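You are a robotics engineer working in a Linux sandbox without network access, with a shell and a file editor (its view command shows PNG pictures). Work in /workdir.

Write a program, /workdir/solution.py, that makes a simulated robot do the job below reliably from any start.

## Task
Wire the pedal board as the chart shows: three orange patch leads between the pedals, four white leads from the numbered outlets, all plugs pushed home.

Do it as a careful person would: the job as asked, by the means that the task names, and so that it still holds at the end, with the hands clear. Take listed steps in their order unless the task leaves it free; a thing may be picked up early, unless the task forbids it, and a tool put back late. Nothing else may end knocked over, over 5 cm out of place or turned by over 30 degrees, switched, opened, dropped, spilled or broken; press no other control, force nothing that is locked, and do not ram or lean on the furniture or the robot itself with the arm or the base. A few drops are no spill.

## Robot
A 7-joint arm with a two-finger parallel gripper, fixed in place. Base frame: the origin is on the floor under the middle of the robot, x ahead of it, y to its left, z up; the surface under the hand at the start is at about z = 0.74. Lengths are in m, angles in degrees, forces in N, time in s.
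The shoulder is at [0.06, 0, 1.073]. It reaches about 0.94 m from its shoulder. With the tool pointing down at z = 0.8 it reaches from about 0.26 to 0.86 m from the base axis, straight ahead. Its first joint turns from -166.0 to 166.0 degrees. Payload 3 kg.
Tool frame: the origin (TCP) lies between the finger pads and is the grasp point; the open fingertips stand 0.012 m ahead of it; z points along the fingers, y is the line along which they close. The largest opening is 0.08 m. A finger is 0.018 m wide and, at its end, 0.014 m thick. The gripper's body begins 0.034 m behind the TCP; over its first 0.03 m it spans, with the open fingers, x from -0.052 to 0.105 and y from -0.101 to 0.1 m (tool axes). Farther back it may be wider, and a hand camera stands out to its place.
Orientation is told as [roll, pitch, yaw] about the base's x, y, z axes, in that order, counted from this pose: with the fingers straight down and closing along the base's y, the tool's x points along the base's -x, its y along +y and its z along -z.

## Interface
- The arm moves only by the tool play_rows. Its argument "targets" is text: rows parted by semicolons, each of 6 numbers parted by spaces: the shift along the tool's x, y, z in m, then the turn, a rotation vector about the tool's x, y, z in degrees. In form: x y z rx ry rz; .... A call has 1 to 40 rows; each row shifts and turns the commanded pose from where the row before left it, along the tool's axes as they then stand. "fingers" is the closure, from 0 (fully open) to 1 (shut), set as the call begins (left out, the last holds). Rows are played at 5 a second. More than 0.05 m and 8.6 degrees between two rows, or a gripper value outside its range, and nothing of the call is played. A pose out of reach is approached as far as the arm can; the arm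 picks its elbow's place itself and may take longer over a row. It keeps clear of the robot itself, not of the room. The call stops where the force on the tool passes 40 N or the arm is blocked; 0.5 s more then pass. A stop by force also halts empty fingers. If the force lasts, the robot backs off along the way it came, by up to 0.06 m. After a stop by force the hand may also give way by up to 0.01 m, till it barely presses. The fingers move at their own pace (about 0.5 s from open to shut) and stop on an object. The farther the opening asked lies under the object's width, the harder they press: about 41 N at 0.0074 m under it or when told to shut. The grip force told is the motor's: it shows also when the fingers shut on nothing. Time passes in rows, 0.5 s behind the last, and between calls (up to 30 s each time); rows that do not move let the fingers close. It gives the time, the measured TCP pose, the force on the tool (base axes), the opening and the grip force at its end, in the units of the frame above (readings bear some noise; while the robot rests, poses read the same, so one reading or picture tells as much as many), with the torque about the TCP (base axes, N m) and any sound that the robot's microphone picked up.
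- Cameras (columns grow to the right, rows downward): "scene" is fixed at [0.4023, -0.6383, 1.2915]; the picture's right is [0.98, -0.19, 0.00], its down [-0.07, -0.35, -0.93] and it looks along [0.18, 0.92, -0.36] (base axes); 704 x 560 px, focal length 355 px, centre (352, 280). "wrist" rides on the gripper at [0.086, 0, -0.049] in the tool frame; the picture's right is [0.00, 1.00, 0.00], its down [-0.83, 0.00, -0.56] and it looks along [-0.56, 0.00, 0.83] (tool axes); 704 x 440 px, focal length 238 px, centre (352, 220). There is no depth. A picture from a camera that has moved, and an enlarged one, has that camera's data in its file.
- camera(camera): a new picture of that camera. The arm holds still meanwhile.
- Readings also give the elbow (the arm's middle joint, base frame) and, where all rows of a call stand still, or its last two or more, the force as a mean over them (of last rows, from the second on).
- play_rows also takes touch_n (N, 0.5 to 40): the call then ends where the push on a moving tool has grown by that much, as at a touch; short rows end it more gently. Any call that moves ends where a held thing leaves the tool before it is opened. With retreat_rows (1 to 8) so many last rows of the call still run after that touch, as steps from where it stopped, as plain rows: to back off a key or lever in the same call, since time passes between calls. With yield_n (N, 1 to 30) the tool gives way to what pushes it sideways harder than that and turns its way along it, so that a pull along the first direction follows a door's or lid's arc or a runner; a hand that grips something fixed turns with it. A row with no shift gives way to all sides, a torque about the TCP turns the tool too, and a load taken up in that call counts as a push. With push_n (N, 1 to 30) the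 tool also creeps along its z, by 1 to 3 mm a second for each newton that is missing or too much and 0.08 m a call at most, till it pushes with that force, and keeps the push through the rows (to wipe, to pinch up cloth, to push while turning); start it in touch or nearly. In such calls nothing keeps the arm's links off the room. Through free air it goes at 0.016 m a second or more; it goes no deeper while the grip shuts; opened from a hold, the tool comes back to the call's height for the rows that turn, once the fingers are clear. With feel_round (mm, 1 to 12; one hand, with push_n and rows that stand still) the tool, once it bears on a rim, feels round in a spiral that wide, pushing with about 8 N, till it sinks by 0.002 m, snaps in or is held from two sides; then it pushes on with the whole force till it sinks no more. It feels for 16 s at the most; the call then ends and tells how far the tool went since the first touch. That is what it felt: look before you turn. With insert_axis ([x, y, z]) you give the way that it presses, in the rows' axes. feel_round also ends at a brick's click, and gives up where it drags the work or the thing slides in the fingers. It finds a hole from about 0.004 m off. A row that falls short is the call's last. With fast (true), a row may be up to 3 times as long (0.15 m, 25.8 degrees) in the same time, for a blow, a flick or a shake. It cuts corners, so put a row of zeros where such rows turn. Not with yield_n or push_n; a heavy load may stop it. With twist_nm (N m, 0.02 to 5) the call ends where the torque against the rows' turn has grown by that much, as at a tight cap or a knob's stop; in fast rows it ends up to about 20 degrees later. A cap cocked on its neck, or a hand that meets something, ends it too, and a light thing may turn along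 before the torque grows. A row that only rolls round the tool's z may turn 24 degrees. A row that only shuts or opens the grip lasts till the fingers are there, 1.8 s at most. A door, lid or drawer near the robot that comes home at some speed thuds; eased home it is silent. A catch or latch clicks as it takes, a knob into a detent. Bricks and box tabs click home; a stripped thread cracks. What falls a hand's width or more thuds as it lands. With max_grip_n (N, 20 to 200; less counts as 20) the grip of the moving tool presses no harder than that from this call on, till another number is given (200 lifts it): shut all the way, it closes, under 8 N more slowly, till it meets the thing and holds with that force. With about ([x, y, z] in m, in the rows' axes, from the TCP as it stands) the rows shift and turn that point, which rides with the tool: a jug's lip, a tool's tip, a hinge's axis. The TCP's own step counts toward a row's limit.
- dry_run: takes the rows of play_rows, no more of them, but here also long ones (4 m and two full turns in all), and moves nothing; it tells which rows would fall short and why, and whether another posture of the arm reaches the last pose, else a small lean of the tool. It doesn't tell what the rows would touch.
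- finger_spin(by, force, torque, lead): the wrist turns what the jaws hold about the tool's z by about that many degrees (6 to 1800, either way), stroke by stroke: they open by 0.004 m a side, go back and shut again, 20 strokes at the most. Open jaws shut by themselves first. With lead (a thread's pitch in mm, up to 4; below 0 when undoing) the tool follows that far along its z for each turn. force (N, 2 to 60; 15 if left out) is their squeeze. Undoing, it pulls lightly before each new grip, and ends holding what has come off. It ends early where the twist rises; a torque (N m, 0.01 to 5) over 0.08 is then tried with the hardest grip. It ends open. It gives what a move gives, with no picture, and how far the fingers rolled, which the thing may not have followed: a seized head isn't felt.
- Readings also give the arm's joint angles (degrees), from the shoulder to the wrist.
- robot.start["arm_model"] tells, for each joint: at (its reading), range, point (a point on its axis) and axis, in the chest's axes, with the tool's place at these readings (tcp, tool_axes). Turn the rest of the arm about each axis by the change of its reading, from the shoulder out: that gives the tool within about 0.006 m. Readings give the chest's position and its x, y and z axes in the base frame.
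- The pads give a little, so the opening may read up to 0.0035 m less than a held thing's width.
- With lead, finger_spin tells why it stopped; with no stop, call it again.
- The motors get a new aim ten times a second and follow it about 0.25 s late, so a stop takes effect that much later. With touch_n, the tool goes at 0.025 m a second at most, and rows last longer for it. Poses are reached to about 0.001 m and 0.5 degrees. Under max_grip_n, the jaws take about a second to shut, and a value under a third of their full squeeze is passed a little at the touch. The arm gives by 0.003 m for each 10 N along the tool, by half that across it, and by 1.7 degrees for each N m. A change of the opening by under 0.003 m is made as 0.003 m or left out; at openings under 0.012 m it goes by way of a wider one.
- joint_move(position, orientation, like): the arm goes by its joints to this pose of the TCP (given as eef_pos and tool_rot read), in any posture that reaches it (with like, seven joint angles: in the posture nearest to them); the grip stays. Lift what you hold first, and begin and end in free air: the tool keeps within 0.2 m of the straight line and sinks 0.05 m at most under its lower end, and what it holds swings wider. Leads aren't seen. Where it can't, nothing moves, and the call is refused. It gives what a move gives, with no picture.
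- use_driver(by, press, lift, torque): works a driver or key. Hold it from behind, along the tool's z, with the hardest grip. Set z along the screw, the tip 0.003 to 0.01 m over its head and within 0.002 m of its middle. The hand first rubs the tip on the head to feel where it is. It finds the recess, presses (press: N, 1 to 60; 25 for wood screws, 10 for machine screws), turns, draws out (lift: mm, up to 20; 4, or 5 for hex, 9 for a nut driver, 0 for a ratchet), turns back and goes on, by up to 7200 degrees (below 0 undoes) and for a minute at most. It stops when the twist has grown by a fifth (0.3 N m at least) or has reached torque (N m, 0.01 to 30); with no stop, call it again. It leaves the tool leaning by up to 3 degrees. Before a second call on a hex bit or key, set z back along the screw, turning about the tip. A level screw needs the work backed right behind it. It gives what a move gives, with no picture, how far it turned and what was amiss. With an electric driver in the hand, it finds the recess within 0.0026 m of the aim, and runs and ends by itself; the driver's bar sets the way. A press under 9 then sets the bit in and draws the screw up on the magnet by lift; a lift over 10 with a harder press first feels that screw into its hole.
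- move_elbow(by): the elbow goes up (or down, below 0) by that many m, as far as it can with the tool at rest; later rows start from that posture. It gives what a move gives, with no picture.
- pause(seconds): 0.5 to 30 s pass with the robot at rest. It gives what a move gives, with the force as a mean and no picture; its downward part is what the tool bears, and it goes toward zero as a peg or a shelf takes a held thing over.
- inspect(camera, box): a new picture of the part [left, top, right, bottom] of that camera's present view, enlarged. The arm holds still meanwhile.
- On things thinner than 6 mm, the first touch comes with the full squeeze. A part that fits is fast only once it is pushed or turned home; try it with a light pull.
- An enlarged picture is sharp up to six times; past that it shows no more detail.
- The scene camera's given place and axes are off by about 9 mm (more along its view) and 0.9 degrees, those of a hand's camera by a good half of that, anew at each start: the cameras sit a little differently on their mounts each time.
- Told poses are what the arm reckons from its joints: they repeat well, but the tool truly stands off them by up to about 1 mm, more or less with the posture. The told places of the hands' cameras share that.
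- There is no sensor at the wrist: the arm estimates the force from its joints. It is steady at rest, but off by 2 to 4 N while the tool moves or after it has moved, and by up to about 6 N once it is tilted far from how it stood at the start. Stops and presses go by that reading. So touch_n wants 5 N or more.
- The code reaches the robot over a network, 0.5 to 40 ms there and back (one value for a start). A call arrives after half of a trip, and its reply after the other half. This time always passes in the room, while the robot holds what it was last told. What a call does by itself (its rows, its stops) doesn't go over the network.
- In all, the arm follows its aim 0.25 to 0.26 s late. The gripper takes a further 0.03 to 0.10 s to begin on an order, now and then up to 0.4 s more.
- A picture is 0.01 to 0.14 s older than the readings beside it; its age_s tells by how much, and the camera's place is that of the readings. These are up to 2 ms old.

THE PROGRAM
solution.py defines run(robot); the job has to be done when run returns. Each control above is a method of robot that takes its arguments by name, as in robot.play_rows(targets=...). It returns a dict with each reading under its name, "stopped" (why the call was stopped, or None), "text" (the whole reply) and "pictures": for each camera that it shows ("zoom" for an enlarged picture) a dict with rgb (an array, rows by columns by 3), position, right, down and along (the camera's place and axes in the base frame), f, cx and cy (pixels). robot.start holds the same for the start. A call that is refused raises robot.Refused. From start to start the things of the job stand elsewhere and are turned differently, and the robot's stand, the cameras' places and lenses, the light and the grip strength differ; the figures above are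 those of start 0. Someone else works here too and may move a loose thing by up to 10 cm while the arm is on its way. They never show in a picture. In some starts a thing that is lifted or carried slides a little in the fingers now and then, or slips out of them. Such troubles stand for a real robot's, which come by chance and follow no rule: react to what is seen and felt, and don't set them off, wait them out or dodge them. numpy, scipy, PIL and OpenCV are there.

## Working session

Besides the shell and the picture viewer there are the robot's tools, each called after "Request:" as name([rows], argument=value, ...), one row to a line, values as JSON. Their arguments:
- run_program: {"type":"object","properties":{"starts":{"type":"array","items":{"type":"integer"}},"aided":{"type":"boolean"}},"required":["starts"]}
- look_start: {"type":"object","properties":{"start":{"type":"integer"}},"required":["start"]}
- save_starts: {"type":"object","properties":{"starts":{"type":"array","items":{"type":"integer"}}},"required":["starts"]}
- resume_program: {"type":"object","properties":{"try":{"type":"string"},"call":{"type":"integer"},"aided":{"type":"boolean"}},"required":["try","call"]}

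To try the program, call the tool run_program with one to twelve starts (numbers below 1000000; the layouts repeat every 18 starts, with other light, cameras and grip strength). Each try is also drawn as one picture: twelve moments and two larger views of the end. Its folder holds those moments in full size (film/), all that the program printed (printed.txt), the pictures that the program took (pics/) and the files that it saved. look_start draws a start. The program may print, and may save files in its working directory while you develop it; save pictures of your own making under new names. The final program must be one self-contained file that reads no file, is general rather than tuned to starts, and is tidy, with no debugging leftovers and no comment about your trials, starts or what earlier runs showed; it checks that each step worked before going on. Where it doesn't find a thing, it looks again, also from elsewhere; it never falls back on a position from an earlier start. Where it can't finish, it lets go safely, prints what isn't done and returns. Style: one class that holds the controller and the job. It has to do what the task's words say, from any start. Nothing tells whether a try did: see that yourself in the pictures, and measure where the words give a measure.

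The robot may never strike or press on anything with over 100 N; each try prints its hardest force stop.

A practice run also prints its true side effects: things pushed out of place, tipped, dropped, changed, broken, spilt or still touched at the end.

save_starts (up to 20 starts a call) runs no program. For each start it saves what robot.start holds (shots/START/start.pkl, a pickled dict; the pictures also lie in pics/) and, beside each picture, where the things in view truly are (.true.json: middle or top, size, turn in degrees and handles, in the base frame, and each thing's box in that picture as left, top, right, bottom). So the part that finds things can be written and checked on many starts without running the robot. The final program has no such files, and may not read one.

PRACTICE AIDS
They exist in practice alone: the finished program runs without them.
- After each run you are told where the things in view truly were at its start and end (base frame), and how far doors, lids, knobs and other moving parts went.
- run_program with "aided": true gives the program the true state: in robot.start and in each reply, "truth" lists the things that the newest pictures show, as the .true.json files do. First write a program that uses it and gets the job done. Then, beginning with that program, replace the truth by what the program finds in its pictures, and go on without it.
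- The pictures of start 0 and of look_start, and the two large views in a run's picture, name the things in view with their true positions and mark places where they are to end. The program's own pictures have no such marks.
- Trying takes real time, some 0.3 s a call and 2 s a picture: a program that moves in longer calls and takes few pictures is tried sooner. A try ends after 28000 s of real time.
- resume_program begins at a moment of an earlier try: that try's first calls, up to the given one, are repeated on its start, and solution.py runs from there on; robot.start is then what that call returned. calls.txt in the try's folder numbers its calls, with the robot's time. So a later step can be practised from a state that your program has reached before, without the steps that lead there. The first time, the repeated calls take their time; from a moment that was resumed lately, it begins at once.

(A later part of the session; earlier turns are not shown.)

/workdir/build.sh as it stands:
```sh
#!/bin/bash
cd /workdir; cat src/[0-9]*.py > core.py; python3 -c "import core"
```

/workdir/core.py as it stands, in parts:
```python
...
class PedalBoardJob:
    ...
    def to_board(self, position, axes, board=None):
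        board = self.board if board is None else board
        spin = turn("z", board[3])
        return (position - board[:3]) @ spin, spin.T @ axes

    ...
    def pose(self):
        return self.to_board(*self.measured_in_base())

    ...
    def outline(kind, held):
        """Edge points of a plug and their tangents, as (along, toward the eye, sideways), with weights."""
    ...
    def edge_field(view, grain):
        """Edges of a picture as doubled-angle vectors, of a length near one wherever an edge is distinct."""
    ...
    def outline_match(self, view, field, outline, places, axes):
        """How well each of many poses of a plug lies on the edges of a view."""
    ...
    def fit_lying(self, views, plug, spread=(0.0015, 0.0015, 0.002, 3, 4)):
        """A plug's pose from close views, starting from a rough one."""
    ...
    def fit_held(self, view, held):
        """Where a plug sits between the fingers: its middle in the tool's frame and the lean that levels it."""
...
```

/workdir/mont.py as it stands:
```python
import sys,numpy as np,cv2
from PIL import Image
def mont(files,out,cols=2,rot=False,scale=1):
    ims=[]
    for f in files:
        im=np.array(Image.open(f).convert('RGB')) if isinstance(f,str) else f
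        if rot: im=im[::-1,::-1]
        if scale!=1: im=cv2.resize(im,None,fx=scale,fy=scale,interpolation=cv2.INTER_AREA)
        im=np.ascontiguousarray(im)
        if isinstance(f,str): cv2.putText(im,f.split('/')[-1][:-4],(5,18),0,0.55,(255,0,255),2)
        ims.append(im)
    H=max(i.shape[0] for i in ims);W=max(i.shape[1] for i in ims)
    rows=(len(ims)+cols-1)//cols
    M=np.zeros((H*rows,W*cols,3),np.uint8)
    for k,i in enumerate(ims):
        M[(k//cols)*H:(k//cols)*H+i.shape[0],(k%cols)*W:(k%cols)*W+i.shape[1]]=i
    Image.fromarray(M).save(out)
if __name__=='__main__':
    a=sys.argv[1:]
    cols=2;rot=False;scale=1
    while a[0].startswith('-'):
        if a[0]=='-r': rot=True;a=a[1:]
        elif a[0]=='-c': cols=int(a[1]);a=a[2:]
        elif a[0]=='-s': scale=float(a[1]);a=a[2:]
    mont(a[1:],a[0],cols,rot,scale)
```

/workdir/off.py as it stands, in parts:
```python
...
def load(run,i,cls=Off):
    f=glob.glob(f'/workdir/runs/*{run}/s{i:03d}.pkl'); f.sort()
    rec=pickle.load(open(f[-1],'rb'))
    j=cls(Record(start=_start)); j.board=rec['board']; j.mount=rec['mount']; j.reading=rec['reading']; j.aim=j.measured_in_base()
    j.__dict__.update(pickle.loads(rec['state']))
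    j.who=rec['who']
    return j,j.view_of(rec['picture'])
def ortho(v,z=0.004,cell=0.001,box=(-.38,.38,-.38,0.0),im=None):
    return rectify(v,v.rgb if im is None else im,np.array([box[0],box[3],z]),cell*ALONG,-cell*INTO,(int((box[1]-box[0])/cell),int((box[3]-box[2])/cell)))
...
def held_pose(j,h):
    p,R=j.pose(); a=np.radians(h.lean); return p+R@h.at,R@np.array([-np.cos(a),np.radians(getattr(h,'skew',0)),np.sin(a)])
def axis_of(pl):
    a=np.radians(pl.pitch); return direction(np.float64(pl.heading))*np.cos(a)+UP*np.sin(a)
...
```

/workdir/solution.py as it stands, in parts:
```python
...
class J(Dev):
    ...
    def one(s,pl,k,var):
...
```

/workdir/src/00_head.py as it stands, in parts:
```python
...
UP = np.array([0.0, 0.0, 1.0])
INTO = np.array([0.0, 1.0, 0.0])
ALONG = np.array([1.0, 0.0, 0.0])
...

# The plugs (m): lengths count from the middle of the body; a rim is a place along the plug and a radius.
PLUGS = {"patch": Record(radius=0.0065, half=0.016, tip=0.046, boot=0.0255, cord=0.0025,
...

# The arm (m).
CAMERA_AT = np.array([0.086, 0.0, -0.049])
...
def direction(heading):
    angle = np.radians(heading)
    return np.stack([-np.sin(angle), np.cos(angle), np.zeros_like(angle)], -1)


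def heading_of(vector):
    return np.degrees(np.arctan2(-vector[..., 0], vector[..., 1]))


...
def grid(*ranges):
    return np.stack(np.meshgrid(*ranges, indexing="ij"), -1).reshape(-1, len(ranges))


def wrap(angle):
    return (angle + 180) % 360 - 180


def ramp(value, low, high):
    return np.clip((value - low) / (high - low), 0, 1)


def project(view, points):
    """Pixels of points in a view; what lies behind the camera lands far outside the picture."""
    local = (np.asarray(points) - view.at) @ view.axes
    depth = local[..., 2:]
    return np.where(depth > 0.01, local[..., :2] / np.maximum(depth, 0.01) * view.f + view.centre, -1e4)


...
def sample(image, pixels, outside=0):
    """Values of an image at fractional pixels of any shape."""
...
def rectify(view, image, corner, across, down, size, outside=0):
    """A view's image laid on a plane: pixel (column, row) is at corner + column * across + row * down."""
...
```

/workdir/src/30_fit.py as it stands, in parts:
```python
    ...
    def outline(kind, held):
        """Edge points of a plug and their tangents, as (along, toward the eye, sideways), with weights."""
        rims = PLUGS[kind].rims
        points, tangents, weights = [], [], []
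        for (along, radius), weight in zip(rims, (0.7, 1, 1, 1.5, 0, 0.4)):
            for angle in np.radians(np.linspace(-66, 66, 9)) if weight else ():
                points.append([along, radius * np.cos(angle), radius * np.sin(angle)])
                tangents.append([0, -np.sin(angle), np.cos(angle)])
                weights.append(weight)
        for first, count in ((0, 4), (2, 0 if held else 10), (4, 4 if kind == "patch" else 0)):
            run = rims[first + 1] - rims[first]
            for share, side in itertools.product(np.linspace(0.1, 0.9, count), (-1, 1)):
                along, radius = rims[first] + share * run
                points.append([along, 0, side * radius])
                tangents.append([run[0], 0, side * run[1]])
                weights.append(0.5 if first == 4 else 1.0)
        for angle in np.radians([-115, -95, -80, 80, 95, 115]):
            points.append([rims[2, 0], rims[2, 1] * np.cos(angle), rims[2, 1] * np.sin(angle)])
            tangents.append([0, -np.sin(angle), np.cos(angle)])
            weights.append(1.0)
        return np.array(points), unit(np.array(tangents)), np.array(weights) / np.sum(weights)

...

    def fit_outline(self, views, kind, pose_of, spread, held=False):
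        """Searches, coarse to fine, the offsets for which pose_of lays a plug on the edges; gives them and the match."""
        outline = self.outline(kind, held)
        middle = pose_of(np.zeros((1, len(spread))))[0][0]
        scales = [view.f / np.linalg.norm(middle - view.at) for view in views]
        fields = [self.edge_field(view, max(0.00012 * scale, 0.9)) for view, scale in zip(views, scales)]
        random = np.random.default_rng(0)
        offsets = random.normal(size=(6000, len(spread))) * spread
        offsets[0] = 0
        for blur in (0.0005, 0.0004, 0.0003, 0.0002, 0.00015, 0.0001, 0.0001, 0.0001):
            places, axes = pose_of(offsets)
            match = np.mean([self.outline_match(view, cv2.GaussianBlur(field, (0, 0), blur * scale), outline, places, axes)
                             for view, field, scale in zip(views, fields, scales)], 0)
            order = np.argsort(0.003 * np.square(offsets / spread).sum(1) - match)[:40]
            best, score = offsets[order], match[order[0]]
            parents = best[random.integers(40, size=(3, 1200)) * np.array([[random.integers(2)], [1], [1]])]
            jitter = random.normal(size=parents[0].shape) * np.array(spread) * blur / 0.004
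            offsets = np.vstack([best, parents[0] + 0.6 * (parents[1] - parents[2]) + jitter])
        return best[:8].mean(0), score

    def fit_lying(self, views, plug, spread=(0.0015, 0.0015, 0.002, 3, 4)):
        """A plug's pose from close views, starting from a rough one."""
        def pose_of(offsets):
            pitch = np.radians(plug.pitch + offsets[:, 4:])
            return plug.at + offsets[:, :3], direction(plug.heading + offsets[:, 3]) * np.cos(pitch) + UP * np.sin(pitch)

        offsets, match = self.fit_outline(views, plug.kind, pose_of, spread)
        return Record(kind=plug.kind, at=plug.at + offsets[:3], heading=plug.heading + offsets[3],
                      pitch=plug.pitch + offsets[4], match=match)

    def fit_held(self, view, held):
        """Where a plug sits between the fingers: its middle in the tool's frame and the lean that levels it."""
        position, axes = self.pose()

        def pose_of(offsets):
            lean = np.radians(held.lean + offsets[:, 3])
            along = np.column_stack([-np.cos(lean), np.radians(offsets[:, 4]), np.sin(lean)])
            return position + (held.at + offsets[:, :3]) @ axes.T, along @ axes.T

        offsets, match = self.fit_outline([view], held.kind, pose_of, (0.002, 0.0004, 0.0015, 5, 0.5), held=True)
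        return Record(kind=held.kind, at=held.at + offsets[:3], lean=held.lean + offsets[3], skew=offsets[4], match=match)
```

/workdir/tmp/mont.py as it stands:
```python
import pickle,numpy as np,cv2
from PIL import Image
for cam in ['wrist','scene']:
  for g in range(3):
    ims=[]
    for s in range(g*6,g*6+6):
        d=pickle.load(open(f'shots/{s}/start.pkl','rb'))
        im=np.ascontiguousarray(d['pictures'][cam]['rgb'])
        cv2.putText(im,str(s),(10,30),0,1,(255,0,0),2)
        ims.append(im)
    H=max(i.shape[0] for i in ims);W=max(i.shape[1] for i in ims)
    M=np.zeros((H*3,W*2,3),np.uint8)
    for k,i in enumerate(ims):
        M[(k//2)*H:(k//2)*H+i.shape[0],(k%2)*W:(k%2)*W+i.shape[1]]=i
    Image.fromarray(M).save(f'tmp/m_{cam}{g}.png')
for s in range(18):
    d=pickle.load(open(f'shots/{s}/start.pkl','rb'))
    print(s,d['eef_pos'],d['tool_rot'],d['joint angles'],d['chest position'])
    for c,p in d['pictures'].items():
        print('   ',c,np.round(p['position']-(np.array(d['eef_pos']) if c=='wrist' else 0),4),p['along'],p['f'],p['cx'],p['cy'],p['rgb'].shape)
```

View /workdir/tmp/a.png

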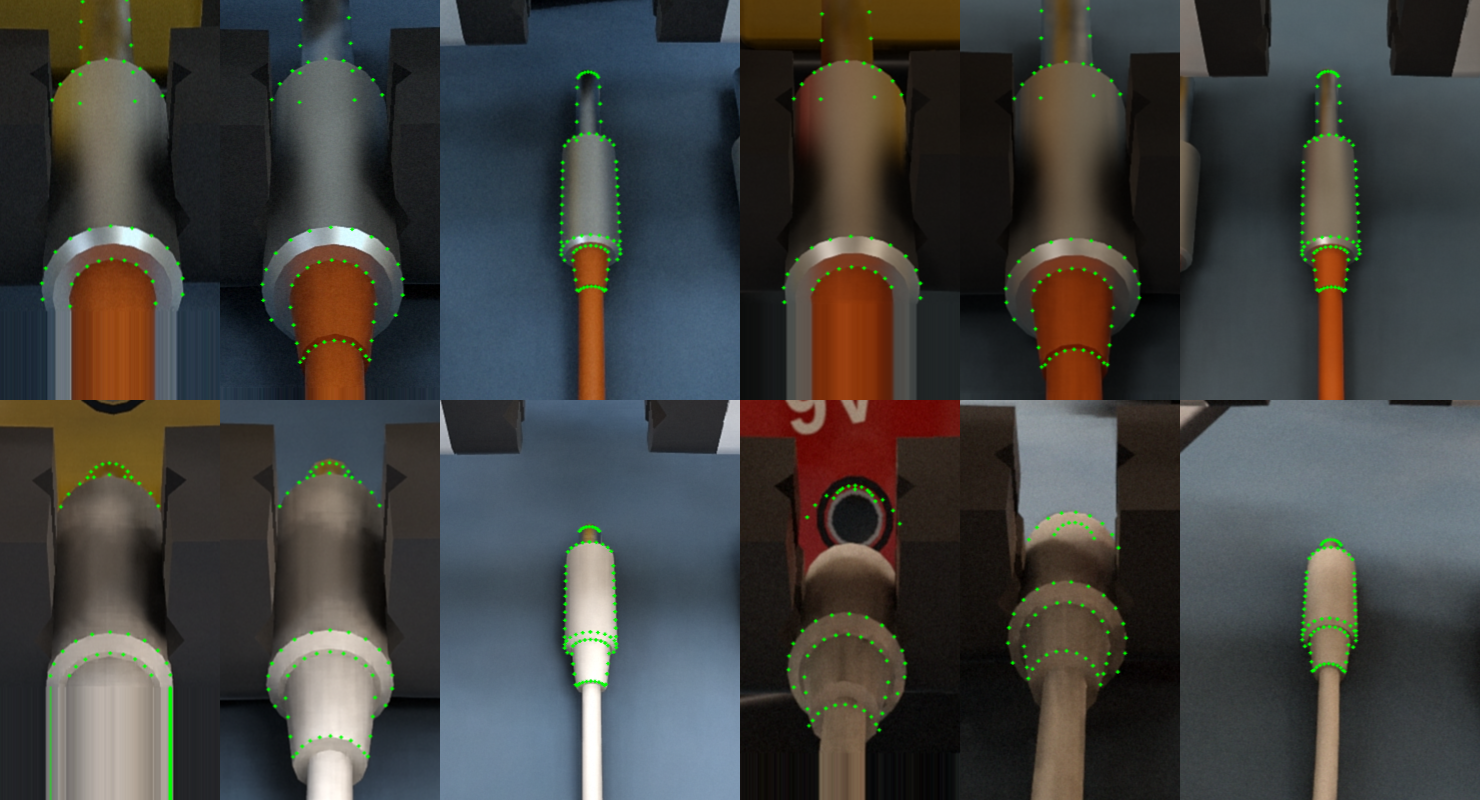

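```bash
cd /workdir && cat > tmp/h.py <<'E'
import sys; sys.path.insert(0,'/workdir')
from off import *
from scipy.optimize import minimize
for kind,runs in (('patch',(('007_start0',0),('007_start8',0))),('power',(('007_start10',0),('007_start14',17)))):
    g=PLUGS[kind]
    if kind=='patch': g.rims[1]=[-0.0162,0.0047]
    for it in range(3):
        items=[]
        for run,lean in runs:
            j,v=load(run,5); j2,v2=load(run,6); p,R=j2.pose(); h=heading_of(-R[:,0]); a=np.radians(lean)
            z=0.0012+0.012*np.cos(a)+0.009*np.sin(a)
            at=p+direction(h)*(0.002+(z-g.radius)*np.tan(a)); at[2]=g.radius
            pl=j.fit_lying([v,v2],Record(kind=kind,at=at,heading=h,pitch=0))
            if it==2: print(run,(pl.at-at)*1e3,'%.2f %.2f match %.2f'%(pl.heading-h,pl.pitch,pl.match))
            for w in (v,v2): items.append((w,pl.at,axis_of(pl),False))
            H=Record(kind=kind,at=(at-p)@R*[1,0,1],lean=lean)
            for i in (7,10):
                j,v=load(run,i); f=j.fit_held(v,H); items.append((v,*held_pose(j,f),True))
                if it==2: print('   ',i,(f.at-H.at)*1e3,'%.2f %.2f match %.2f'%(f.lean-lean,f.skew,f.match))
        F=[]
        for v,at,ax,held in items:
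            sc=v.f/np.linalg.norm(at-v.at); F.append(cv2.GaussianBlur(j.edge_field(v,max(0.00012*sc,0.9)),(0,0),0.00015*sc))
        r0=g.rims.copy(); free=[(0,0),(0,1),(1,0),(1,1),(2,0),(2,1),(3,0),(3,1),(5,0),(5,1),(4,1)]
        def f(x):
            for (a,b),d in zip(free,x): g.rims[a,b]=r0[a,b]+d/1000
            O={h:j.outline(kind,h) for h in (False,True)}
            return -np.mean([j.outline_match(v,Fi,O[h],at[None],ax[None])[0] for (v,at,ax,h),Fi in zip(items,F)])
        r=minimize(f,np.zeros(len(free)),method='Powell',bounds=[(-.6,.6)]*len(free),options=dict(xtol=0.02,maxfev=900)); f(r.x)
        print(kind,(g.rims*1e3).round(2).tolist(),-r.fun)
E
python3 tmp/h.py
```

```text
patch [[-24.98, 2.98], [-16.29, 4.1], [-14.96, 6.54], [14.95, 6.46], [17.0, 3.11], [42.59, 3.06]] 0.676762039289256
patch [[-25.01, 2.99], [-15.94, 3.89], [-14.99, 6.56], [14.96, 6.44], [17.0, 3.13], [43.03, 2.97]] 0.6925630803727141
007_start0 [ 0.62 -1.17 -0.68] -0.16 0.57 match 0.76
    7 [ 0.33 -0.59  0.69] -0.69 -0.03 match 0.74
    10 [ 1.15 -0.45  0.47] -0.78 0.37 match 0.72
007_start8 [ 1.52  0.07 -0.73] -0.05 0.85 match 0.70
    7 [-0.94 -1.16  0.94] -0.58 0.25 match 0.76
    10 [-0.47 -1.22  0.84] -1.73 0.25 match 0.76
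patch [[-25.0, 2.99], [-15.94, 3.88], [-14.98, 6.54], [14.95, 6.44], [17.0, 3.12], [43.11, 2.97]] 0.6932773593280472
power [[-22.49, 3.01], [-13.32, 3.96], [-12.37, 5.54], [12.28, 5.51], [14.0, 3.29], [20.53, 2.72]] 0.5554847677620363
power [[-22.5, 3.04], [-13.32, 3.93], [-12.33, 5.55], [12.27, 5.52], [14.0, 3.88], [20.68, 2.68]] 0.5582382020934644
007_start10 [ 0.67 -0.36 -1.  ] 0.29 -0.07 match 0.67
    7 [-0.33  0.34 -0.22] 0.08 0.06 match 0.59
    10 [ 0.05 -0.22 -0.7 ] -0.24 -0.60 match 0.60
007_start14 [-0.94  0.62 -1.25] 0.55 0.25 match 0.55
    7 [-0.36  0.01  0.22] -0.17 0.14 match 0.53
    10 [-0.74 -0.01  0.47] -0.21 0.13 match 0.60
power [[-22.49, 3.04], [-13.33, 3.93], [-12.32, 5.55], [12.28, 5.52], [14.0, 4.18], [20.73, 2.66]] 0.5586053501633697
```

```bash
cd /workdir && python3 - <<'E'
s=open('src/00_head.py').read()
a=s.index('# The plugs (m)'); b=s.index('# The arm (m).')
s=s[:a]+'''# The plugs (m): half, tip and boot are lengths from the middle of the body; the others are radii.
PLUGS = {"patch": Record(half=0.016, tip=0.046, boot=0.025, radius=0.0065, collar=0.0055, pin=0.0031, cord=0.0025),
         "power": Record(half=0.01325, tip=0.02275, boot=0.0225, radius=0.0055, collar=0.004, pin=0.0027, cord=0.0018)}
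CORD_LENGTH = 0.36
MAP_Z = 0.005

'''+s[b:]
open('src/00_head.py','w').write(s)
s=open('src/30_fit.py').read()
a=s.index('        rims = PLUGS[kind].rims'); b=s.index('        return np.array(points), unit')
s=s[:a]+'''        shape = PLUGS[kind]
        edge = shape.half - 0.001
        points, tangents, weights = [], [], []
        for along, radius, span, weight in ((-shape.boot, 0.003, 90, 0.7), (-shape.half, shape.collar, 60, 0.9),
                                            (-edge, shape.radius, 105, 1.0), (edge, shape.radius, 60, 1.6),
                                            (shape.tip - 0.0025, shape.pin, 60, 0.3)):
            for angle in np.radians(np.arange(-span, span + 1, 15)):
                points.append([along, radius * np.cos(angle), radius * np.sin(angle)])
                tangents.append([0, -np.sin(angle), np.cos(angle)])
                weights.append(weight)
        for begin, end, count, weight in (((-shape.boot, 0.003), (-shape.half, 0.004), 4, 1.0),
                                          ((-edge, shape.radius), (edge, shape.radius), 0 if held else 10, 1.0),
                                          ((0.026, shape.pin), (0.043, shape.pin), 4 if kind == "patch" else 0, 0.5)):
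            run = np.subtract(end, begin)
            for share, side in itertools.product(np.linspace(0.1, 0.9, count), (-1, 1)):
                along, radius = begin + share * run
                points.append([along, 0, side * radius])
                tangents.append([run[0], 0, side * run[1]])
                weights.append(weight)
'''+s[b:]
a=s.index('    def fit_outline'); 
s=s[:a]+'''    def fit_outline(self, views, kind, pose_of, spread, held=False):
        """Searches, coarse to fine, the offsets for which pose_of lays a plug on the edges; gives them and the match."""
        outline = self.outline(kind, held)
        middle = pose_of(np.zeros((1, len(spread))))[0][0]
        scales = [view.f / np.linalg.norm(middle - view.at) for view in views]
        fields = [self.edge_field(view, max(0.00012 * scale, 0.9)) for view, scale in zip(views, scales)]
        random = np.random.default_rng(0)
        offsets = random.normal(size=(4000, len(spread))) * spread
        offsets[0] = 0
        for blur in (0.0005, 0.0004, 0.0003, 0.0002, 0.00015, 0.0001, 0.0001, 0.0001, 0.0001):
            places, axes = pose_of(offsets)
            match = np.mean([self.outline_match(view, cv2.GaussianBlur(field, (0, 0), blur * scale), outline, places, axes)
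                             for view, field, scale in zip(views, fields, scales)], 0)
            order = np.argsort(0.003 * np.square(offsets / spread).sum(1) - match)[:30]
            best, score = offsets[order], match[order[0]]
            parents = best[random.integers(30, size=(3, 500))]
            jitter = random.normal(size=parents[0].shape) * np.array(spread) * blur / 0.005
            offsets = np.vstack([best, parents[0] + 0.6 * (parents[1] - parents[2]) + jitter])
        return best[:8].mean(0), score

    def fit_lying(self, views, plug, spread=(0.0012, 0.0012, 0.002, 2.5, 4)):
        """A plug's pose from close views, starting from a rough one."""
        def pose_of(offsets):
            pitch = np.radians(plug.pitch + offsets[:, 4:])
            return plug.at + offsets[:, :3], direction(plug.heading + offsets[:, 3]) * np.cos(pitch) + UP * np.sin(pitch)

        offsets, match = self.fit_outline(views, plug.kind, pose_of, spread)
        return Record(kind=plug.kind, at=plug.at + offsets[:3], heading=plug.heading + offsets[3],
                      pitch=plug.pitch + offsets[4], match=match)

    def fit_held(self, views, held):
        """Where a plug sits between the fingers: its middle in the tool's frame and the lean that levels it."""
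        def pose_of(offsets):
            lean = np.radians(held.lean + offsets[:, 3])
            return held.at + offsets[:, :3], np.column_stack([-np.cos(lean), np.zeros_like(lean), np.sin(lean)])

        offsets, match = self.fit_outline(views, held.kind, pose_of, (0.002, 0.0006, 0.0015, 5), held=True)
        return Record(kind=held.kind, at=held.at + offsets[:3], lean=held.lean + offsets[3], match=match)

    def from_tool(self, view):
        """The same view with its camera's place in the tool's frame."""
        position, axes = self.pose()
        return Record(**{**vars(view), "at": (view.at - position) @ axes, "axes": axes.T @ view.axes})

'''
open('src/30_fit.py','w').write(s)
E
cat > src/40_leads.py <<'E'
    # ------------------------------------------------------------------ finding the leads

    @staticmethod
    def map_bench(views, middle, size, cell):
        """Lays views of one pose on the bench and tells for each cell how orange, pale and covered it is."""
        corner = np.array([middle[0] - size[0] / 2, middle[1] + size[1] / 2, MAP_Z])
        cells = (int(size[0] / cell), int(size[1] / cell))
        image = seen = None
        for view in views:
            layer = rectify(view, view.rgb.astype(np.float32) + 8, corner, cell * ALONG, -cell * INTO, cells)
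            inside = cv2.erode((layer.min(2) >= 8).astype(np.uint8), np.ones((3, 3))) > 0
            if image is None:
                image, seen = layer, inside
            elif (inside & seen).any():
                image[inside] = layer[inside] * np.median(image[inside & seen] / layer[inside & seen], 0)
                seen |= inside
        image = cv2.GaussianBlur(np.maximum(image, 8), (0, 0), 0.6)
        seen &= (corner[1] - cell * np.arange(cells[1]) < -0.012)[:, None]
        warmth = np.log(image[..., 0] / image[..., 2])
        warmth -= np.percentile(warmth[seen], 25) if seen.any() else 0
        least = np.clip(image.min(2), 1, 255).astype(np.uint8)
        around = cv2.medianBlur(np.where(seen, least, np.median(least)).astype(np.uint8), int(0.025 / cell) * 2 + 1)
        orange = ramp(warmth, 0.75, 1.15) * ramp(image[..., 0] / image[..., 1], 1.25, 1.55)
        pale = ramp(np.log(least / around), 0.12, 0.42)
        covered = np.maximum(ramp(warmth, 0.12, 0.26), pale)
        return Record(corner=corner, cell=cell, eye=views[0].at, image=image, seen=seen.astype(np.float32),
                      **{name: (layer * seen).astype(np.float32)
                         for name, layer in (("orange", orange), ("pale", pale), ("covered", covered))})

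    @staticmethod
    def on_map(bench, layer, points):
        return sample(layer, (points[..., :2] - bench.corner[:2]) * [1, -1] / bench.cell)

    @staticmethod
    def seen_at(bench, point):
        """Where a raised point shows on a map."""
        return bench.eye + (point - bench.eye) * (bench.eye[2] - MAP_Z) / (bench.eye[2] - point[2])

    def plug_match(self, bench, kind, poses):
        """How much the map looks like a plug at each pose (x, y, heading), 0 to 1."""
        along = direction(poses[:, 2])[:, None, :2]
        across = along[..., ::-1] * [1, -1]

        def share(layer, lengthwise, sideways):
            spots = grid(lengthwise, sideways) / 1000
            return self.on_map(bench, layer, poses[:, None, :2] + spots[:, :1] * along + spots[:, 1:] * across).mean(1)

        grey = bench.covered * (1 - bench.orange)
        if kind == "patch":
            parts = ((3, share((grey + bench.pale) / 2, np.linspace(-14, 14, 6), [-5, -2, 2, 5])),
                     (3, share(bench.orange, [-28, -24, -21, -18], [-1.5, 1.5])),
                     (1.5, share(np.maximum(bench.covered, 0.3), [20, 26, 32, 38, 43], [-1.2, 1.2])),
                     (1, 1 - share(bench.pale, [19, 23], [-5.5, 5.5])),
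                     (1, 1 - share(bench.orange, [-13, -10], [-2, 2])),
                     (1, 1 - share(bench.covered, np.linspace(-14, 14, 4), [-9.5, 9.5]) * 0.8))
        else:
            parts = ((5, share(bench.pale, np.linspace(-11, 11, 5), [-4.2, -1.5, 1.5, 4.2])),
                     (2, share(bench.pale, [-31, -27, -23, -19, -16], [-0.6, 0.6])),
                     (1.5, 1 - share(bench.pale, [16.5, 19, 26], [-3, 0, 3])),
                     (1, 1 - share(bench.pale, [-27, -23], [-5.5, 5.5])),
                     (1, 1 - share(bench.pale, np.linspace(-11, 11, 4), [-8.5, 8.5]) * 0.8))
        return np.exp(sum(weight * np.log(0.05 + 0.95 * part) for weight, part in parts) / 5)

    def find_plugs(self, bench):
        """The plugs that lie on a map, best first."""
        stride = int(0.002 / bench.cell)
        blobs = (cv2.GaussianBlur(bench.covered, (0, 0), 0.003 / bench.cell) > 0.75) & (
            cv2.GaussianBlur(bench.pale, (0, 0), 0.006 / bench.cell) > 0.25)
        spots = np.argwhere(blobs[::stride, ::stride])[:, ::-1] * [1, -1] * stride * bench.cell + bench.corner[:2]
        if not len(spots):
            return []
        found = []
        nudges = grid(*[np.linspace(-0.002, 0.002, 9)] * 2, np.linspace(-6, 6, 9))
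        for kind in PLUGS:
            headings = np.arange(-180, 180, 10)
            match = np.array([self.plug_match(bench, kind, np.column_stack([spots, np.full(len(spots), heading)]))
                              for heading in headings])
            poses, match = np.column_stack([spots, headings[match.argmax(0)]]), match.max(0)
            while match.max() > 0.15:
                near = poses[match.argmax()] + nudges
                fine = self.plug_match(bench, kind, near)
                x, y, heading = near[fine > 0.97 * fine.max()].mean(0)
                found.append(Record(kind=kind, at=np.array([x, y, PLUGS[kind].radius]), heading=wrap(heading), pitch=0.0,
                                    match=fine.max()))
                match[np.linalg.norm(spots - poses[match.argmax(), :2], axis=1) < 0.009] = 0
        plugs = []
        for plug in sorted(found, key=lambda plug: -plug.match):
            if plug.match > 0.3 and not any(self.overlap(plug, other) for other in plugs):
                plugs.append(plug)
        return plugs

    @staticmethod
    def overlap(one, other):
        lines = [plug.at[:2] + np.linspace(-0.012, 0.012, 7)[:, None] * direction(plug.heading)[:2] for plug in (one, other)]
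        return np.linalg.norm(lines[0][:, None] - lines[1], axis=2).min() < 0.006

    def cord_end(self, bench, plug):
        """Where a plug's cord begins on a map, and the heading in which it leaves."""
        point = self.seen_at(bench, plug.at - PLUGS[plug.kind].boot * direction(plug.heading))
        return np.array([point[0], point[1], plug.heading + 180])

    def trace_cord(self, bench, kind, begin, ends):
        """The cost of following a cord of the known length from one end to each of the others."""
        own = bench.orange if kind == "patch" else bench.pale
        support = cv2.GaussianBlur(own, (0, 0), 0.0008 / bench.cell) + 0.25 * bench.covered * (1 - own) + 0.2 * (1 - bench.seen)
        toll = -np.log(np.clip(support, 0.03, 0.8) / 0.8).astype(np.float32)
        step, turns = 0.005, np.array([-45, -30, -19, -11, -5, 0, 5, 11, 19, 30, 45])
        states = begin + grid([-0.002, 0, 0.002], [-0.002, 0, 0.002], [-10, 0, 10])
        costs, result = np.zeros(len(states)), np.full(len(ends), np.inf)
        for length in np.arange(step, CORD_LENGTH + 0.04, step):
            headings = (states[:, 2:] + turns).ravel()
            stride = step * direction(headings)[:, :2]
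            places = np.repeat(states[:, :2], len(turns), 0) + stride
            costs = (costs[:, None] + (turns / 20) ** 2).ravel() + 0.5 * (
                self.on_map(bench, toll, places) + self.on_map(bench, toll, places - stride / 2))
            states = np.column_stack([places, headings])
            order = np.argsort(costs)
            keys = np.round(states[order] / [0.002, 0.002, 12]).astype(np.int64) % [1000, 1000, 30] @ [30000, 30, 1]
            order = order[np.sort(np.unique(keys, return_index=True)[1])[:400]]
            states, costs = states[order], costs[order]
            miss = np.square((states[:, None, :2] - ends[:, :2]) / 0.005).sum(2)
            miss += np.square(wrap(states[:, 2:] + 180 - ends[:, 2]) / 30)
            result = np.minimum(result, (costs[:, None] + miss).min(0) + ((length - CORD_LENGTH) / 0.015) ** 2)
        return result

E
./build.sh; cat >> off.py <<'E'
def show(b,plugs=(),scale=1,txt=True):
    im=np.clip((b.image-8)*120/np.median(b.image[...,2]),0,255).astype(np.uint8)
    if scale!=1: im=cv2.resize(im,None,fx=scale,fy=scale)
    px=lambda p: tuple(int(round(t)) for t in (p[:2]-b.corner[:2])*[1,-1]/b.cell*scale)
    for k,p in enumerate(plugs):
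        g=PLUGS[p.kind]; d=direction(np.float64(p.heading)); c=(255,0,255) if p.kind=='patch' else (0,200,0)
        cv2.line(im,px(p.at),px(p.at+g.tip*d),c,1); cv2.circle(im,px(p.at),2,c,-1)
        if txt: cv2.putText(im,'%s'%(getattr(p,'label',None) or '%.2f'%p.match),px(p.at+[0.006,0,0]),0,0.4,(255,255,0),1)
    return im
def truth_plugs(j,run,i):
    f=sorted(glob.glob(f'/workdir/runs/*{run}/s{i:03d}.pkl'))[-1]; rec=pickle.load(open(f,'rb'))
    return [(t['name'].split()[0],j.to_board(np.array(t['centre']),np.eye(3))[0],wrap(t['yaw']-180-j.board[3]),t.get('tilt')) for t in rec.get('truth',[]) if 'plug' in t['name']]
E
cat > tmp/h.py <<'E'
import sys; sys.path.insert(0,'/workdir')
from off import *
ims=[]
for s in (8,26,44,14,32,18,10,6):
    run=f'008_start{s}'; V=[load(run,i)[1] for i in (7,5,6)]; j=load(run,7)[0]
    t=time.process_time(); b=j.map_bench(V,(0,-0.2),(0.84,0.44),0.001); t1=time.process_time(); P=j.find_plugs(b); t2=time.process_time()
    P.sort(key=lambda p:p.at[0]); E=[]
    for kind,c,h,_ in truth_plugs(j,run,7):
        g=PLUGS[kind]; c=c-direction(h)*(g.tip-g.boot)/2; p=min(P,key=lambda p:np.linalg.norm(p.at-c)); E.append(np.r_[(p.at-c)[:2]*1e3,wrap(p.heading-h)])
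    print(s,len(P),'match',np.round(sorted(p.match for p in P),2)[:5],'err',np.abs(E).max(0),'cpu %.1f %.1f'%(t1-t,t2-t1))
    for kind in PLUGS:
        Q=[p for p in P if p.kind==kind]; ends=np.array([j.cord_end(b,p) for p in Q])
        C=np.array([j.trace_cord(b,kind,e,ends) for e in ends]); np.fill_diagonal(C,np.inf)
        print('   ',kind,' '.join('%d:%.0f/%.0f'%(c.argmin(),*np.sort(c)[:2]) for c in C),'cpu %.1f'%(time.process_time()-t2))
    if s in (26,32,10,6): ims.append(show(b,P))
mont(ims,'/workdir/tmp/a.png',2)
E
python3 tmp/h.py
```

```text
8 29 match [0.42 0.44 0.45 0.47 0.48] err [2.45 1.08 1.99] cpu 0.4 3.3
    patch 1:7/668 0:7/1108 5:8/54 5:8/48 5:204/231 3:7/8 7:7/1055 6:7/739 cpu 2.3
    power 11:46/78 11:137/190 11:209/274 11:76/116 11:270/345 11:350/434 0:403/488 0:77/115 0:303/376 0:115/161 0:232/297 0:45/75 0:168/223 14:14/356 13:14/129 16:15/155 15:15/600 18:12/593 17:12/244 20:10/1290 19:9/800 cpu 9.4
26 31 match [0.32 0.36 0.45 0.45 0.48] err [3.95 2.15 3.68] cpu 0.3 3.1
    patch 1:193/213 2:7/161 1:7/105 4:194/226 6:8/105 6:205/230 4:8/109 8:8/1042 7:9/715 cpu 2.6
    power 12:80/121 12:167/227 12:48/81 12:121/171 12:276/353 7:353/364 12:367/460 2:525/592 7:274/282 2:80/84 7:423/441 2:115/116 2:47/53 12:304/383 15:14/349 14:13/122 17:17/152 16:17/588 19:19/586 18:18/237 21:12/1276 20:13/797 cpu 9.9
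44 28 match [0.33 0.39 0.39 0.52 0.58] err [1.98 1.84 1.7 ] cpu 0.3 2.9
    patch 1:7/649 0:7/1079 4:8/132 2:132/170 2:7/146 6:8/1050 5:8/736 cpu 2.0
    power 1:441/543 12:48/82 12:84/128 1:254/311 12:197/260 12:335/415 1:138/184 1:388/454 1:331/393 12:264/337 1:82/120 12:419/518 1:47/80 14:14/354 13:15/123 16:16/156 15:15/583 18:13/580 17:13/233 20:11/1270 19:10/787 cpu 9.1
14 28 match [0.35 0.38 0.4  0.41 0.42] err [2.65 3.13 2.48] cpu 0.3 2.9
    patch 1:8/538 0:7/956 3:7/505 2:7/518 5:7/901 4:7/465 cpu 1.6
    power 3:242/294 3:441/506 3:325/387 9:64/104 9:414/517 9:91/140 3:105/140 9:247/321 9:321/391 3:63/90 12:9/86 0:59/68 10:9/92 12:119/190 15:9/388 14:10/321 17:138/176 19:15/95 11:86/118 17:14/120 21:13/872 20:13/499 cpu 8.6
32 27 match [0.34 0.38 0.38 0.48 0.62] err [2.8  2.03 2.43] cpu 0.3 3.2
    patch 1:7/543 0:7/953 3:7/520 2:7/518 5:7/908 4:7/463 cpu 1.6
    power 9:199/261 9:76/117 9:313/393 9:376/462 1:527/598 1:117/119 4:421/441 4:289/298 4:155/155 1:76/81 11:8/82 10:8/142 11:128/197 14:9/382 13:8/320 18:92/135 18:11/95 11:63/118 16:10/120 20:9/878 19:10/486 cpu 8.4
18 31 match [0.33 0.33 0.34 0.37 0.37] err [3.07 3.7  1.39] cpu 0.3 3.4
    patch 2:7/127 2:160/194 0:7/161 4:7/737 3:7/585 6:8/1231 5:8/719 6:2341/3138 cpu 2.3
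    power 9:137/147 9:88/99 9:208/218 9:353/356 1:306/370 9:508/693 1:435/537 1:396/466 1:179/231 1:89/132 13:33/78 13:37/68 14:9/60 14:194/216 12:10/62 16:9/323 15:9/176 18:11/824 17:11/685 20:9/226 19:9/304 22:796/1973 20:1140/1140 cpu 9.6
10 26 match [0.5  0.51 0.54 0.55 0.56] err [  1.55   3.8  179.73] cpu 0.3 3.0
    patch 1:8/4411 0:7/4892 1:3376/4415 cpu 0.8
    power 3:392/430 5:239/282 5:96/123 5:65/86 3:461/535 3:65/94 3:228/267 3:160/199 3:327/366 3:115/151 3:87/117 12:8/243 11:7/160 14:9/46 13:9/161 21:1401/1770 17:390/419 19:13/33 19:392/397 17:13/34 19:776/1034 22:9/855 21:9/637 cpu 8.7
6 33 match [0.34 0.37 0.39 0.39 0.48] err [2.01 0.74 2.87] cpu 0.3 3.2
    patch 1:7/625 0:7/952 4:8/125 2:121/155 2:8/159 6:12/1029 5:11/645 cpu 1.8
    power 7:118/165 5:334/339 5:230/246 7:395/476 5:118/134 7:61/95 5:95/110 5:61/74 5:502/536 5:399/407 7:222/286 7:316/388 5:174/187 7:73/108 15:15/343 14:16/126 17:13/296 16:12/407 20:9/113 16:39/41 18:9/102 23:18/50 23:7/27 22:7/19 25:1060/2879 24:1118/2196 cpu 10.5
```

View /workdir/tmp/a.png

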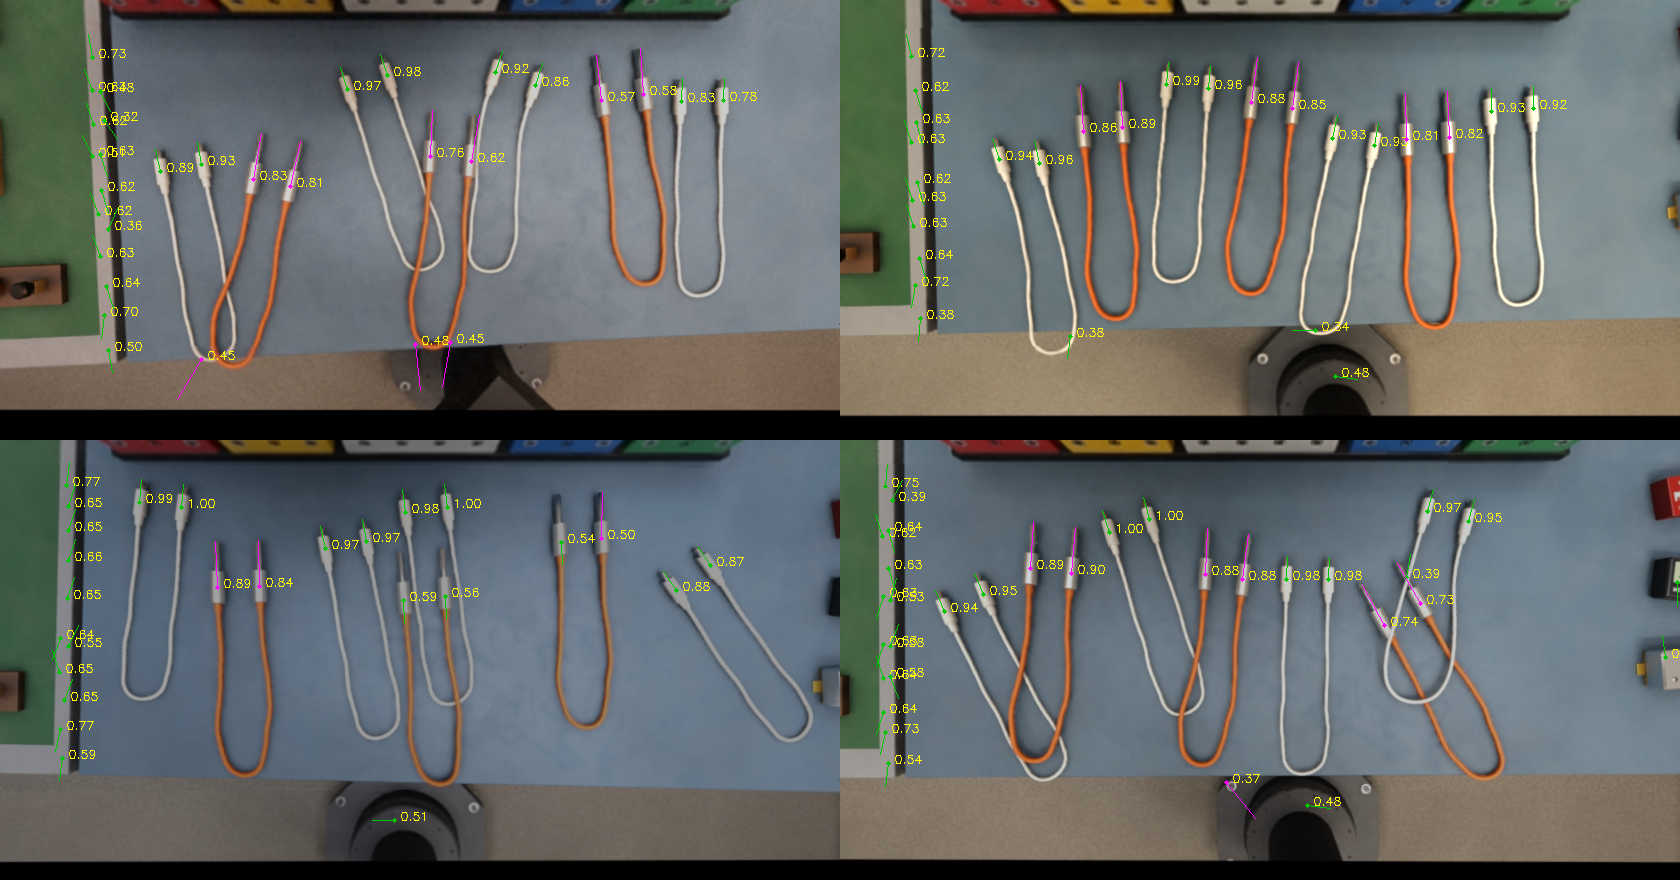

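```bash
cd /workdir && cat > tmp/h.py <<'E'
import sys; sys.path.insert(0,'/workdir')
from off import *
for s in (8,26,44,14,32,18,10,6):
    run=f'008_start{s}'; j=load(run,7)[0]
    for i in (7,6):
        v=load(run,i)[1]; im=v.rgb.astype(np.float32)
        B=np.median(sample(im,project(v,np.c_[grid(np.linspace(0,.25,20),np.linspace(-.25,-.05,20)),np.zeros(400)])),0)
        out=[]
        for kind,c,h,_ in truth_plugs(j,run,7)[6:10:2]:
            g=PLUGS[kind]; c=c-direction(h)*(g.tip-g.boot)/2
            for u in (-0.021,0):
                x=sample(im,project(v,(c+u*direction(h))[None]))[0]
                out.append('%s %.2f'%(x.astype(int),np.log((x[0]+8)/(x[2]+8)*(B[2]+8)/(B[0]+8))))
        print(s,i,B.astype(int),' | '.join(out))
E
python3 tmp/h.py
```

```text
8 7 [89 95 97] [175  92  48] 1.26 | [188 181 173] 0.16 | [148 139 126] 0.23 | [176 163 145] 0.27
8 6 [103 111 114] [212 107  44] 1.54 | [221 212 199] 0.19 | [182 167 148] 0.29 | [200 185 164] 0.28
26 7 [145 149 155] [228 123  70] 1.17 | [235 226 216] 0.15 | [203 190 176] 0.20 | [251 231 211] 0.23
26 6 [160 166 173] [252 137  63] 1.36 | [255 248 241] 0.12 | [202 184 167] 0.25 | [255 244 224] 0.19
44 7 [135 141 146] [240 133  77] 1.14 | [253 245 235] 0.14 | [226 213 200] 0.19 | [241 232 212] 0.20
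44 6 [134 141 146] [247 145  83] 1.11 | [245 243 245] 0.08 | [238 229 212] 0.19 | [241 235 214] 0.19
14 7 [129 132 134] [220 116  67] 1.15 | [231 211 191] 0.22 | [248 239 220] 0.16 | [252 239 213] 0.20
14 6 [143 148 150] [255 130  61] 1.38 | [255 238 214] 0.21 | [255 253 231] 0.14 | [255 255 235] 0.12
32 7 [ 96 103 105] [177  90  49] 1.25 | [195 183 163] 0.25 | [198 186 166] 0.25 | [219 203 179] 0.27
32 6 [110 120 122] [222 110  48] 1.50 | [228 215 192] 0.26 | [228 211 185] 0.30 | [246 228 202] 0.28
18 7 [112 118 122] [165  92  63] 0.96 | [188 172 154] 0.26 | [204 191 170] 0.25 | [211 194 171] 0.28
18 6 [121 129 133] [210 104  48] 1.45 | [208 194 173] 0.26 | [240 224 199] 0.26 | [239 220 194] 0.28
10 7 [155 176 202] [239 155 112] 0.98 | [255 255 254] 0.26 | [236 232 229] 0.28 | [243 234 226] 0.32
10 6 [173 197 225] [255 177 101] 1.12 | [255 255 255] 0.25 | [255 255 254] 0.25 | [254 254 252] 0.26
6 7 [130 144 157] [228 129  77] 1.20 | [253 253 250] 0.19 | [254 254 252] 0.19 | [253 249 235] 0.25
6 6 [139 156 170] [252 138  67] 1.43 | [255 254 251] 0.20 | [255 254 250] 0.21 | [255 255 250] 0.21
```

```bash
cd /workdir && cat > tmp/h.py <<'E'
import sys; sys.path.insert(0,'/workdir')
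from off import *
for s in (26,32,10):
    j,v=load(f'008_start{s}',7); o=ortho(v)
    print(v.rgb.dtype,o[30:34,200].tolist(),np.median(o[30:280,100:700].reshape(-1,3),0))
    P=np.c_[grid(np.linspace(0,.25,20),np.linspace(-.25,-.05,20)),np.zeros(400)]
    x=sample(v.rgb.astype(np.float32),project(v,P)); print(x.shape,np.median(x,0),x[:2])
E
python3 tmp/h.py
```

```text
uint8 [[84, 89, 97], [86, 89, 100], [87, 91, 103], [89, 92, 104]] [132. 136. 143.]
(400, 3) [145.09 149.13 155.17] [[224.05 156.01 128.55]
 [238.82 137.74  91.86]]
uint8 [[68, 76, 78], [68, 77, 79], [69, 78, 79], [70, 79, 81]] [ 90.  99. 101.]
(400, 3) [ 96.83 103.91 105.63] [[ 91.12 100.25 102.3 ]
 [ 96.5  106.03 108.19]]
uint8 [[92, 110, 130], [93, 111, 131], [94, 112, 132], [95, 114, 134]] [145. 164. 187.]
(400, 3) [155.44 176.39 202.66] [[152.2  173.99 198.33]
 [151.32 172.32 196.27]]
```

```bash
cd /workdir && python3 - <<'E'
s=open('src/40_leads.py').read()
a=s.index('        image = cv2.GaussianBlur(np.maximum(image, 8)'); b=s.index('    @staticmethod\n    def on_map')
s=s[:a]+'''        seen &= (corner[1] - cell * np.arange(cells[1]) < -0.012)[:, None]
        red, green, blue = cv2.split(np.log(cv2.GaussianBlur(np.maximum(image, 8), (0, 0), 0.7)))
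        levels, local = [], []
        for layer in (red - blue, green - blue, np.minimum(red, blue)):
            layer = np.where(seen, layer - np.median(layer[seen]), 0).astype(np.float32)
            steps = np.clip(128.5 + 100 * layer, 0, 255).astype(np.uint8)
            levels.append((cv2.medianBlur(steps, int(0.025 / cell) * 2 + 1) - np.float32(128)) / 100)
            local.append(layer - levels[-1])
        _, parts = cv2.connectedComponents((seen & (np.abs(levels[0]) < 0.09) & (np.abs(levels[1]) < 0.07)
                                            & (levels[2] > -0.9)).astype(np.uint8))
        top = np.zeros(seen.shape, np.uint8)
        largest = np.argwhere(parts == np.bincount(parts[parts > 0], minlength=1).argmax())[:, ::-1]
        cv2.fillConvexPoly(top, cv2.convexHull(largest.astype(np.int32)), 1)
        pale = ramp(local[2], 0.1, 0.34)
        return Record(corner=corner, cell=cell, eye=views[0].at, image=image, seen=seen.astype(np.float32), top=top > 0,
                      orange=ramp(local[0], 0.45, 0.8), pale=pale, covered=np.maximum(ramp(local[0], 0.06, 0.15), pale))

'''+s[b:]
s=s.replace('''        blobs = (cv2.GaussianBlur(bench.covered, (0, 0), 0.003 / bench.cell) > 0.75) & (''','''        blobs = bench.top & (cv2.GaussianBlur(bench.covered, (0, 0), 0.003 / bench.cell) > 0.75) & (''')
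s=s.replace('''            parts = ((5, share(bench.pale, np.linspace(-11, 11, 5), [-4.2, -1.5, 1.5, 4.2])),''','''            parts = ((6, share(bench.pale, np.linspace(-11, 11, 5), [-4.2, -1.5, 1.5, 4.2])),''').replace('(2, share(bench.pale, [-31,','(3, share(bench.pale, [-31,').replace('(1.5, 1 - share(bench.pale, [16.5','(2.5, 1 - share(bench.pale, [16.5')
s=s.replace('''        grey = bench.covered * (1 - bench.orange)
''','').replace('share((grey + bench.pale) / 2,','share(bench.metal,')
s=s.replace('''        pale = ramp(local[2], 0.1, 0.34)
        return Record(corner=corner, cell=cell, eye=views[0].at, image=image, seen=seen.astype(np.float32), top=top > 0,
                      orange=ramp(local[0], 0.45, 0.8), pale=pale, covered=np.maximum(ramp(local[0], 0.06, 0.15), pale))
''','''        orange, pale = ramp(local[0], 0.45, 0.8), ramp(local[2], 0.1, 0.34)
        covered = np.maximum(ramp(local[0], 0.06, 0.15), pale)
        return Record(corner=corner, cell=cell, eye=views[0].at, image=image, seen=seen.astype(np.float32), top=top > 0,
                      orange=orange, pale=pale, covered=covered, metal=(covered * (1 - orange) + pale) / 2)
''')
open('src/40_leads.py','w').write(s)
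E
./build.sh; cat > tmp/det.py <<'E'
import sys; sys.path.insert(0,'/workdir')
from off import *
ims=[]
for s in (8,26,44,14,32,18,10,6):
    run=f'008_start{s}'; V=[load(run,i)[1] for i in (7,5,6)]; j=load(run,7)[0]
    t=time.process_time(); b=j.map_bench(V,(0,-0.2),(0.84,0.44),0.001); t1=time.process_time(); P=j.find_plugs(b); t2=time.process_time()
    P.sort(key=lambda p:p.at[0]); E=[]
    for kind,c,h,_ in truth_plugs(j,run,7):
        g=PLUGS[kind]; c=c-direction(h)*(g.tip-g.boot)/2; p=min(P,key=lambda p:np.linalg.norm(p.at-c)); E.append(np.r_[(p.at-c)[:2]*1e3,wrap(p.heading-h)])
    print(s,len(P),'match',np.round(sorted(p.match for p in P),2)[:5],'err',np.abs(E).max(0),'cpu %.1f %.1f'%(t1-t,t2-t1))
    for kind in PLUGS:
        Q=[p for p in P if p.kind==kind]; ends=np.array([j.cord_end(b,p) for p in Q])
        C=np.array([j.trace_cord(b,kind,e,ends) for e in ends]); np.fill_diagonal(C,np.inf)
        print('   ',kind,' '.join('%d:%.0f/%.0f'%(c.argmin(),*np.sort(c)[:2]) for c in C),'cpu %.1f'%(time.process_time()-t2))
    if s in (26,6): ims+=[show(b,P),(np.dstack([b.covered,b.pale,b.top*0.3])*255).astype(np.uint8)]
mont(ims,'/workdir/tmp/a.png',2,scale=0.85)
E
python3 tmp/det.py
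```

```text
8 21 match [0.32 0.42 0.45 0.59 0.59] err [3.59 1.39 3.29] cpu 0.4 2.1
    patch 1:7/647 0:7/1104 5:9/54 5:8/47 3:128/144 3:7/9 7:7/1062 6:7/753 cpu 2.2
    power 4:378/401 4:341/357 1:445/499 1:356/399 5:15/521 4:14/276 7:14/151 6:14/597 9:10/593 8:10/241 12:8/32 12:548/553 10:9/80 cpu 6.3
26 19 match [0.37 0.44 0.59 0.6  0.73] err [4.18 1.65 4.98] cpu 0.4 1.8
    patch 1:7/648 0:7/1092 5:142/178 5:7/126 3:128/167 3:7/141 7:7/1057 6:7/750 cpu 2.4
    power 3:359/389 0:489/617 0:390/409 4:13/509 3:14/270 6:15/147 5:15/598 8:13/576 7:13/237 10:10/1279 9:10/792 cpu 5.7
44 19 match [0.44 0.53 0.6  0.6  0.79] err [2.18 2.06 3.95] cpu 0.4 1.7
    patch 1:7/647 0:7/1074 5:7/52 5:7/49 3:128/132 3:7/8 7:7/1052 6:7/750 cpu 2.4
    power 3:352/388 0:468/596 0:388/423 4:13/512 3:14/291 6:15/151 5:14/600 8:12/587 7:11/233 10:9/1272 9:9/797 cpu 5.7
14 19 match [0.32 0.57 0.58 0.58 0.74] err [2.75 3.23 2.58] cpu 0.4 1.6
    patch 1:7/538 0:7/961 3:7/524 2:7/525 5:7/885 4:7/467 cpu 1.7
    power 3:385/457 0:513/558 1:445/457 1:382/386 5:8/648 4:8/394 8:516/516 8:9/78 7:8/31 10:10/495 9:10/573 12:10/877 11:10/499 cpu 5.8
32 19 match [0.33 0.58 0.59 0.61 0.76] err [2.83 2.5  2.43] cpu 0.4 1.7
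    patch 1:7/542 0:7/962 3:7/524 2:7/528 5:7/893 4:7/472 cpu 1.7
    power 3:407/473 0:528/555 1:452/474 1:390/407 5:8/651 4:8/427 7:7/517 6:8/454 9:9/504 8:9/568 12:9/33 12:541/543 10:8/73 cpu 5.7
18 30 match [0.32 0.32 0.34 0.34 0.34] err [2.96 3.7  1.35] cpu 0.4 2.4
    patch 3:7/104 0:149/169 0:372/401 0:6/30 5:6/742 4:7/596 7:7/1082 6:6/717 7:191/356 8:1941/2535 cpu 2.8
    power 2:562/702 0:318/363 0:453/616 0:360/408 8:77/134 8:111/124 9:9/21 4:68/117 6:21/38 6:9/31 12:9/52 8:117/129 10:8/32 14:9/747 13:8/697 17:8/30 15:548/550 15:8/32 16:460/504 17:1138/1177 cpu 9.0
10 19 match [0.6  0.6  0.6  0.61 0.81] err [1.27 1.18 3.16] cpu 0.3 1.9
    patch 1:7/749 0:7/1105 3:8/450 2:7/743 5:7/771 4:8/474 cpu 1.7
    power 1:534/683 3:320/336 0:316/339 2:538/585 3:434/459 6:7/454 5:8/174 8:8/61 7:9/240 10:10/203 9:11/46 12:8/2477 11:8/1958 cpu 5.7
6 19 match [0.37 0.53 0.58 0.59 0.83] err [1.83 0.66 2.67] cpu 0.4 1.9
    patch 1:6/637 0:6/1096 3:7/957 2:7/604 5:10/1039 4:10/665 cpu 1.7
    power 2:290/370 0:498/877 3:563/834 4:15/368 3:16/160 6:11/301 5:12/553 8:8/183 7:8/463 11:16/41 11:7/23 10:7/16 11:2914/3459 cpu 5.5
```

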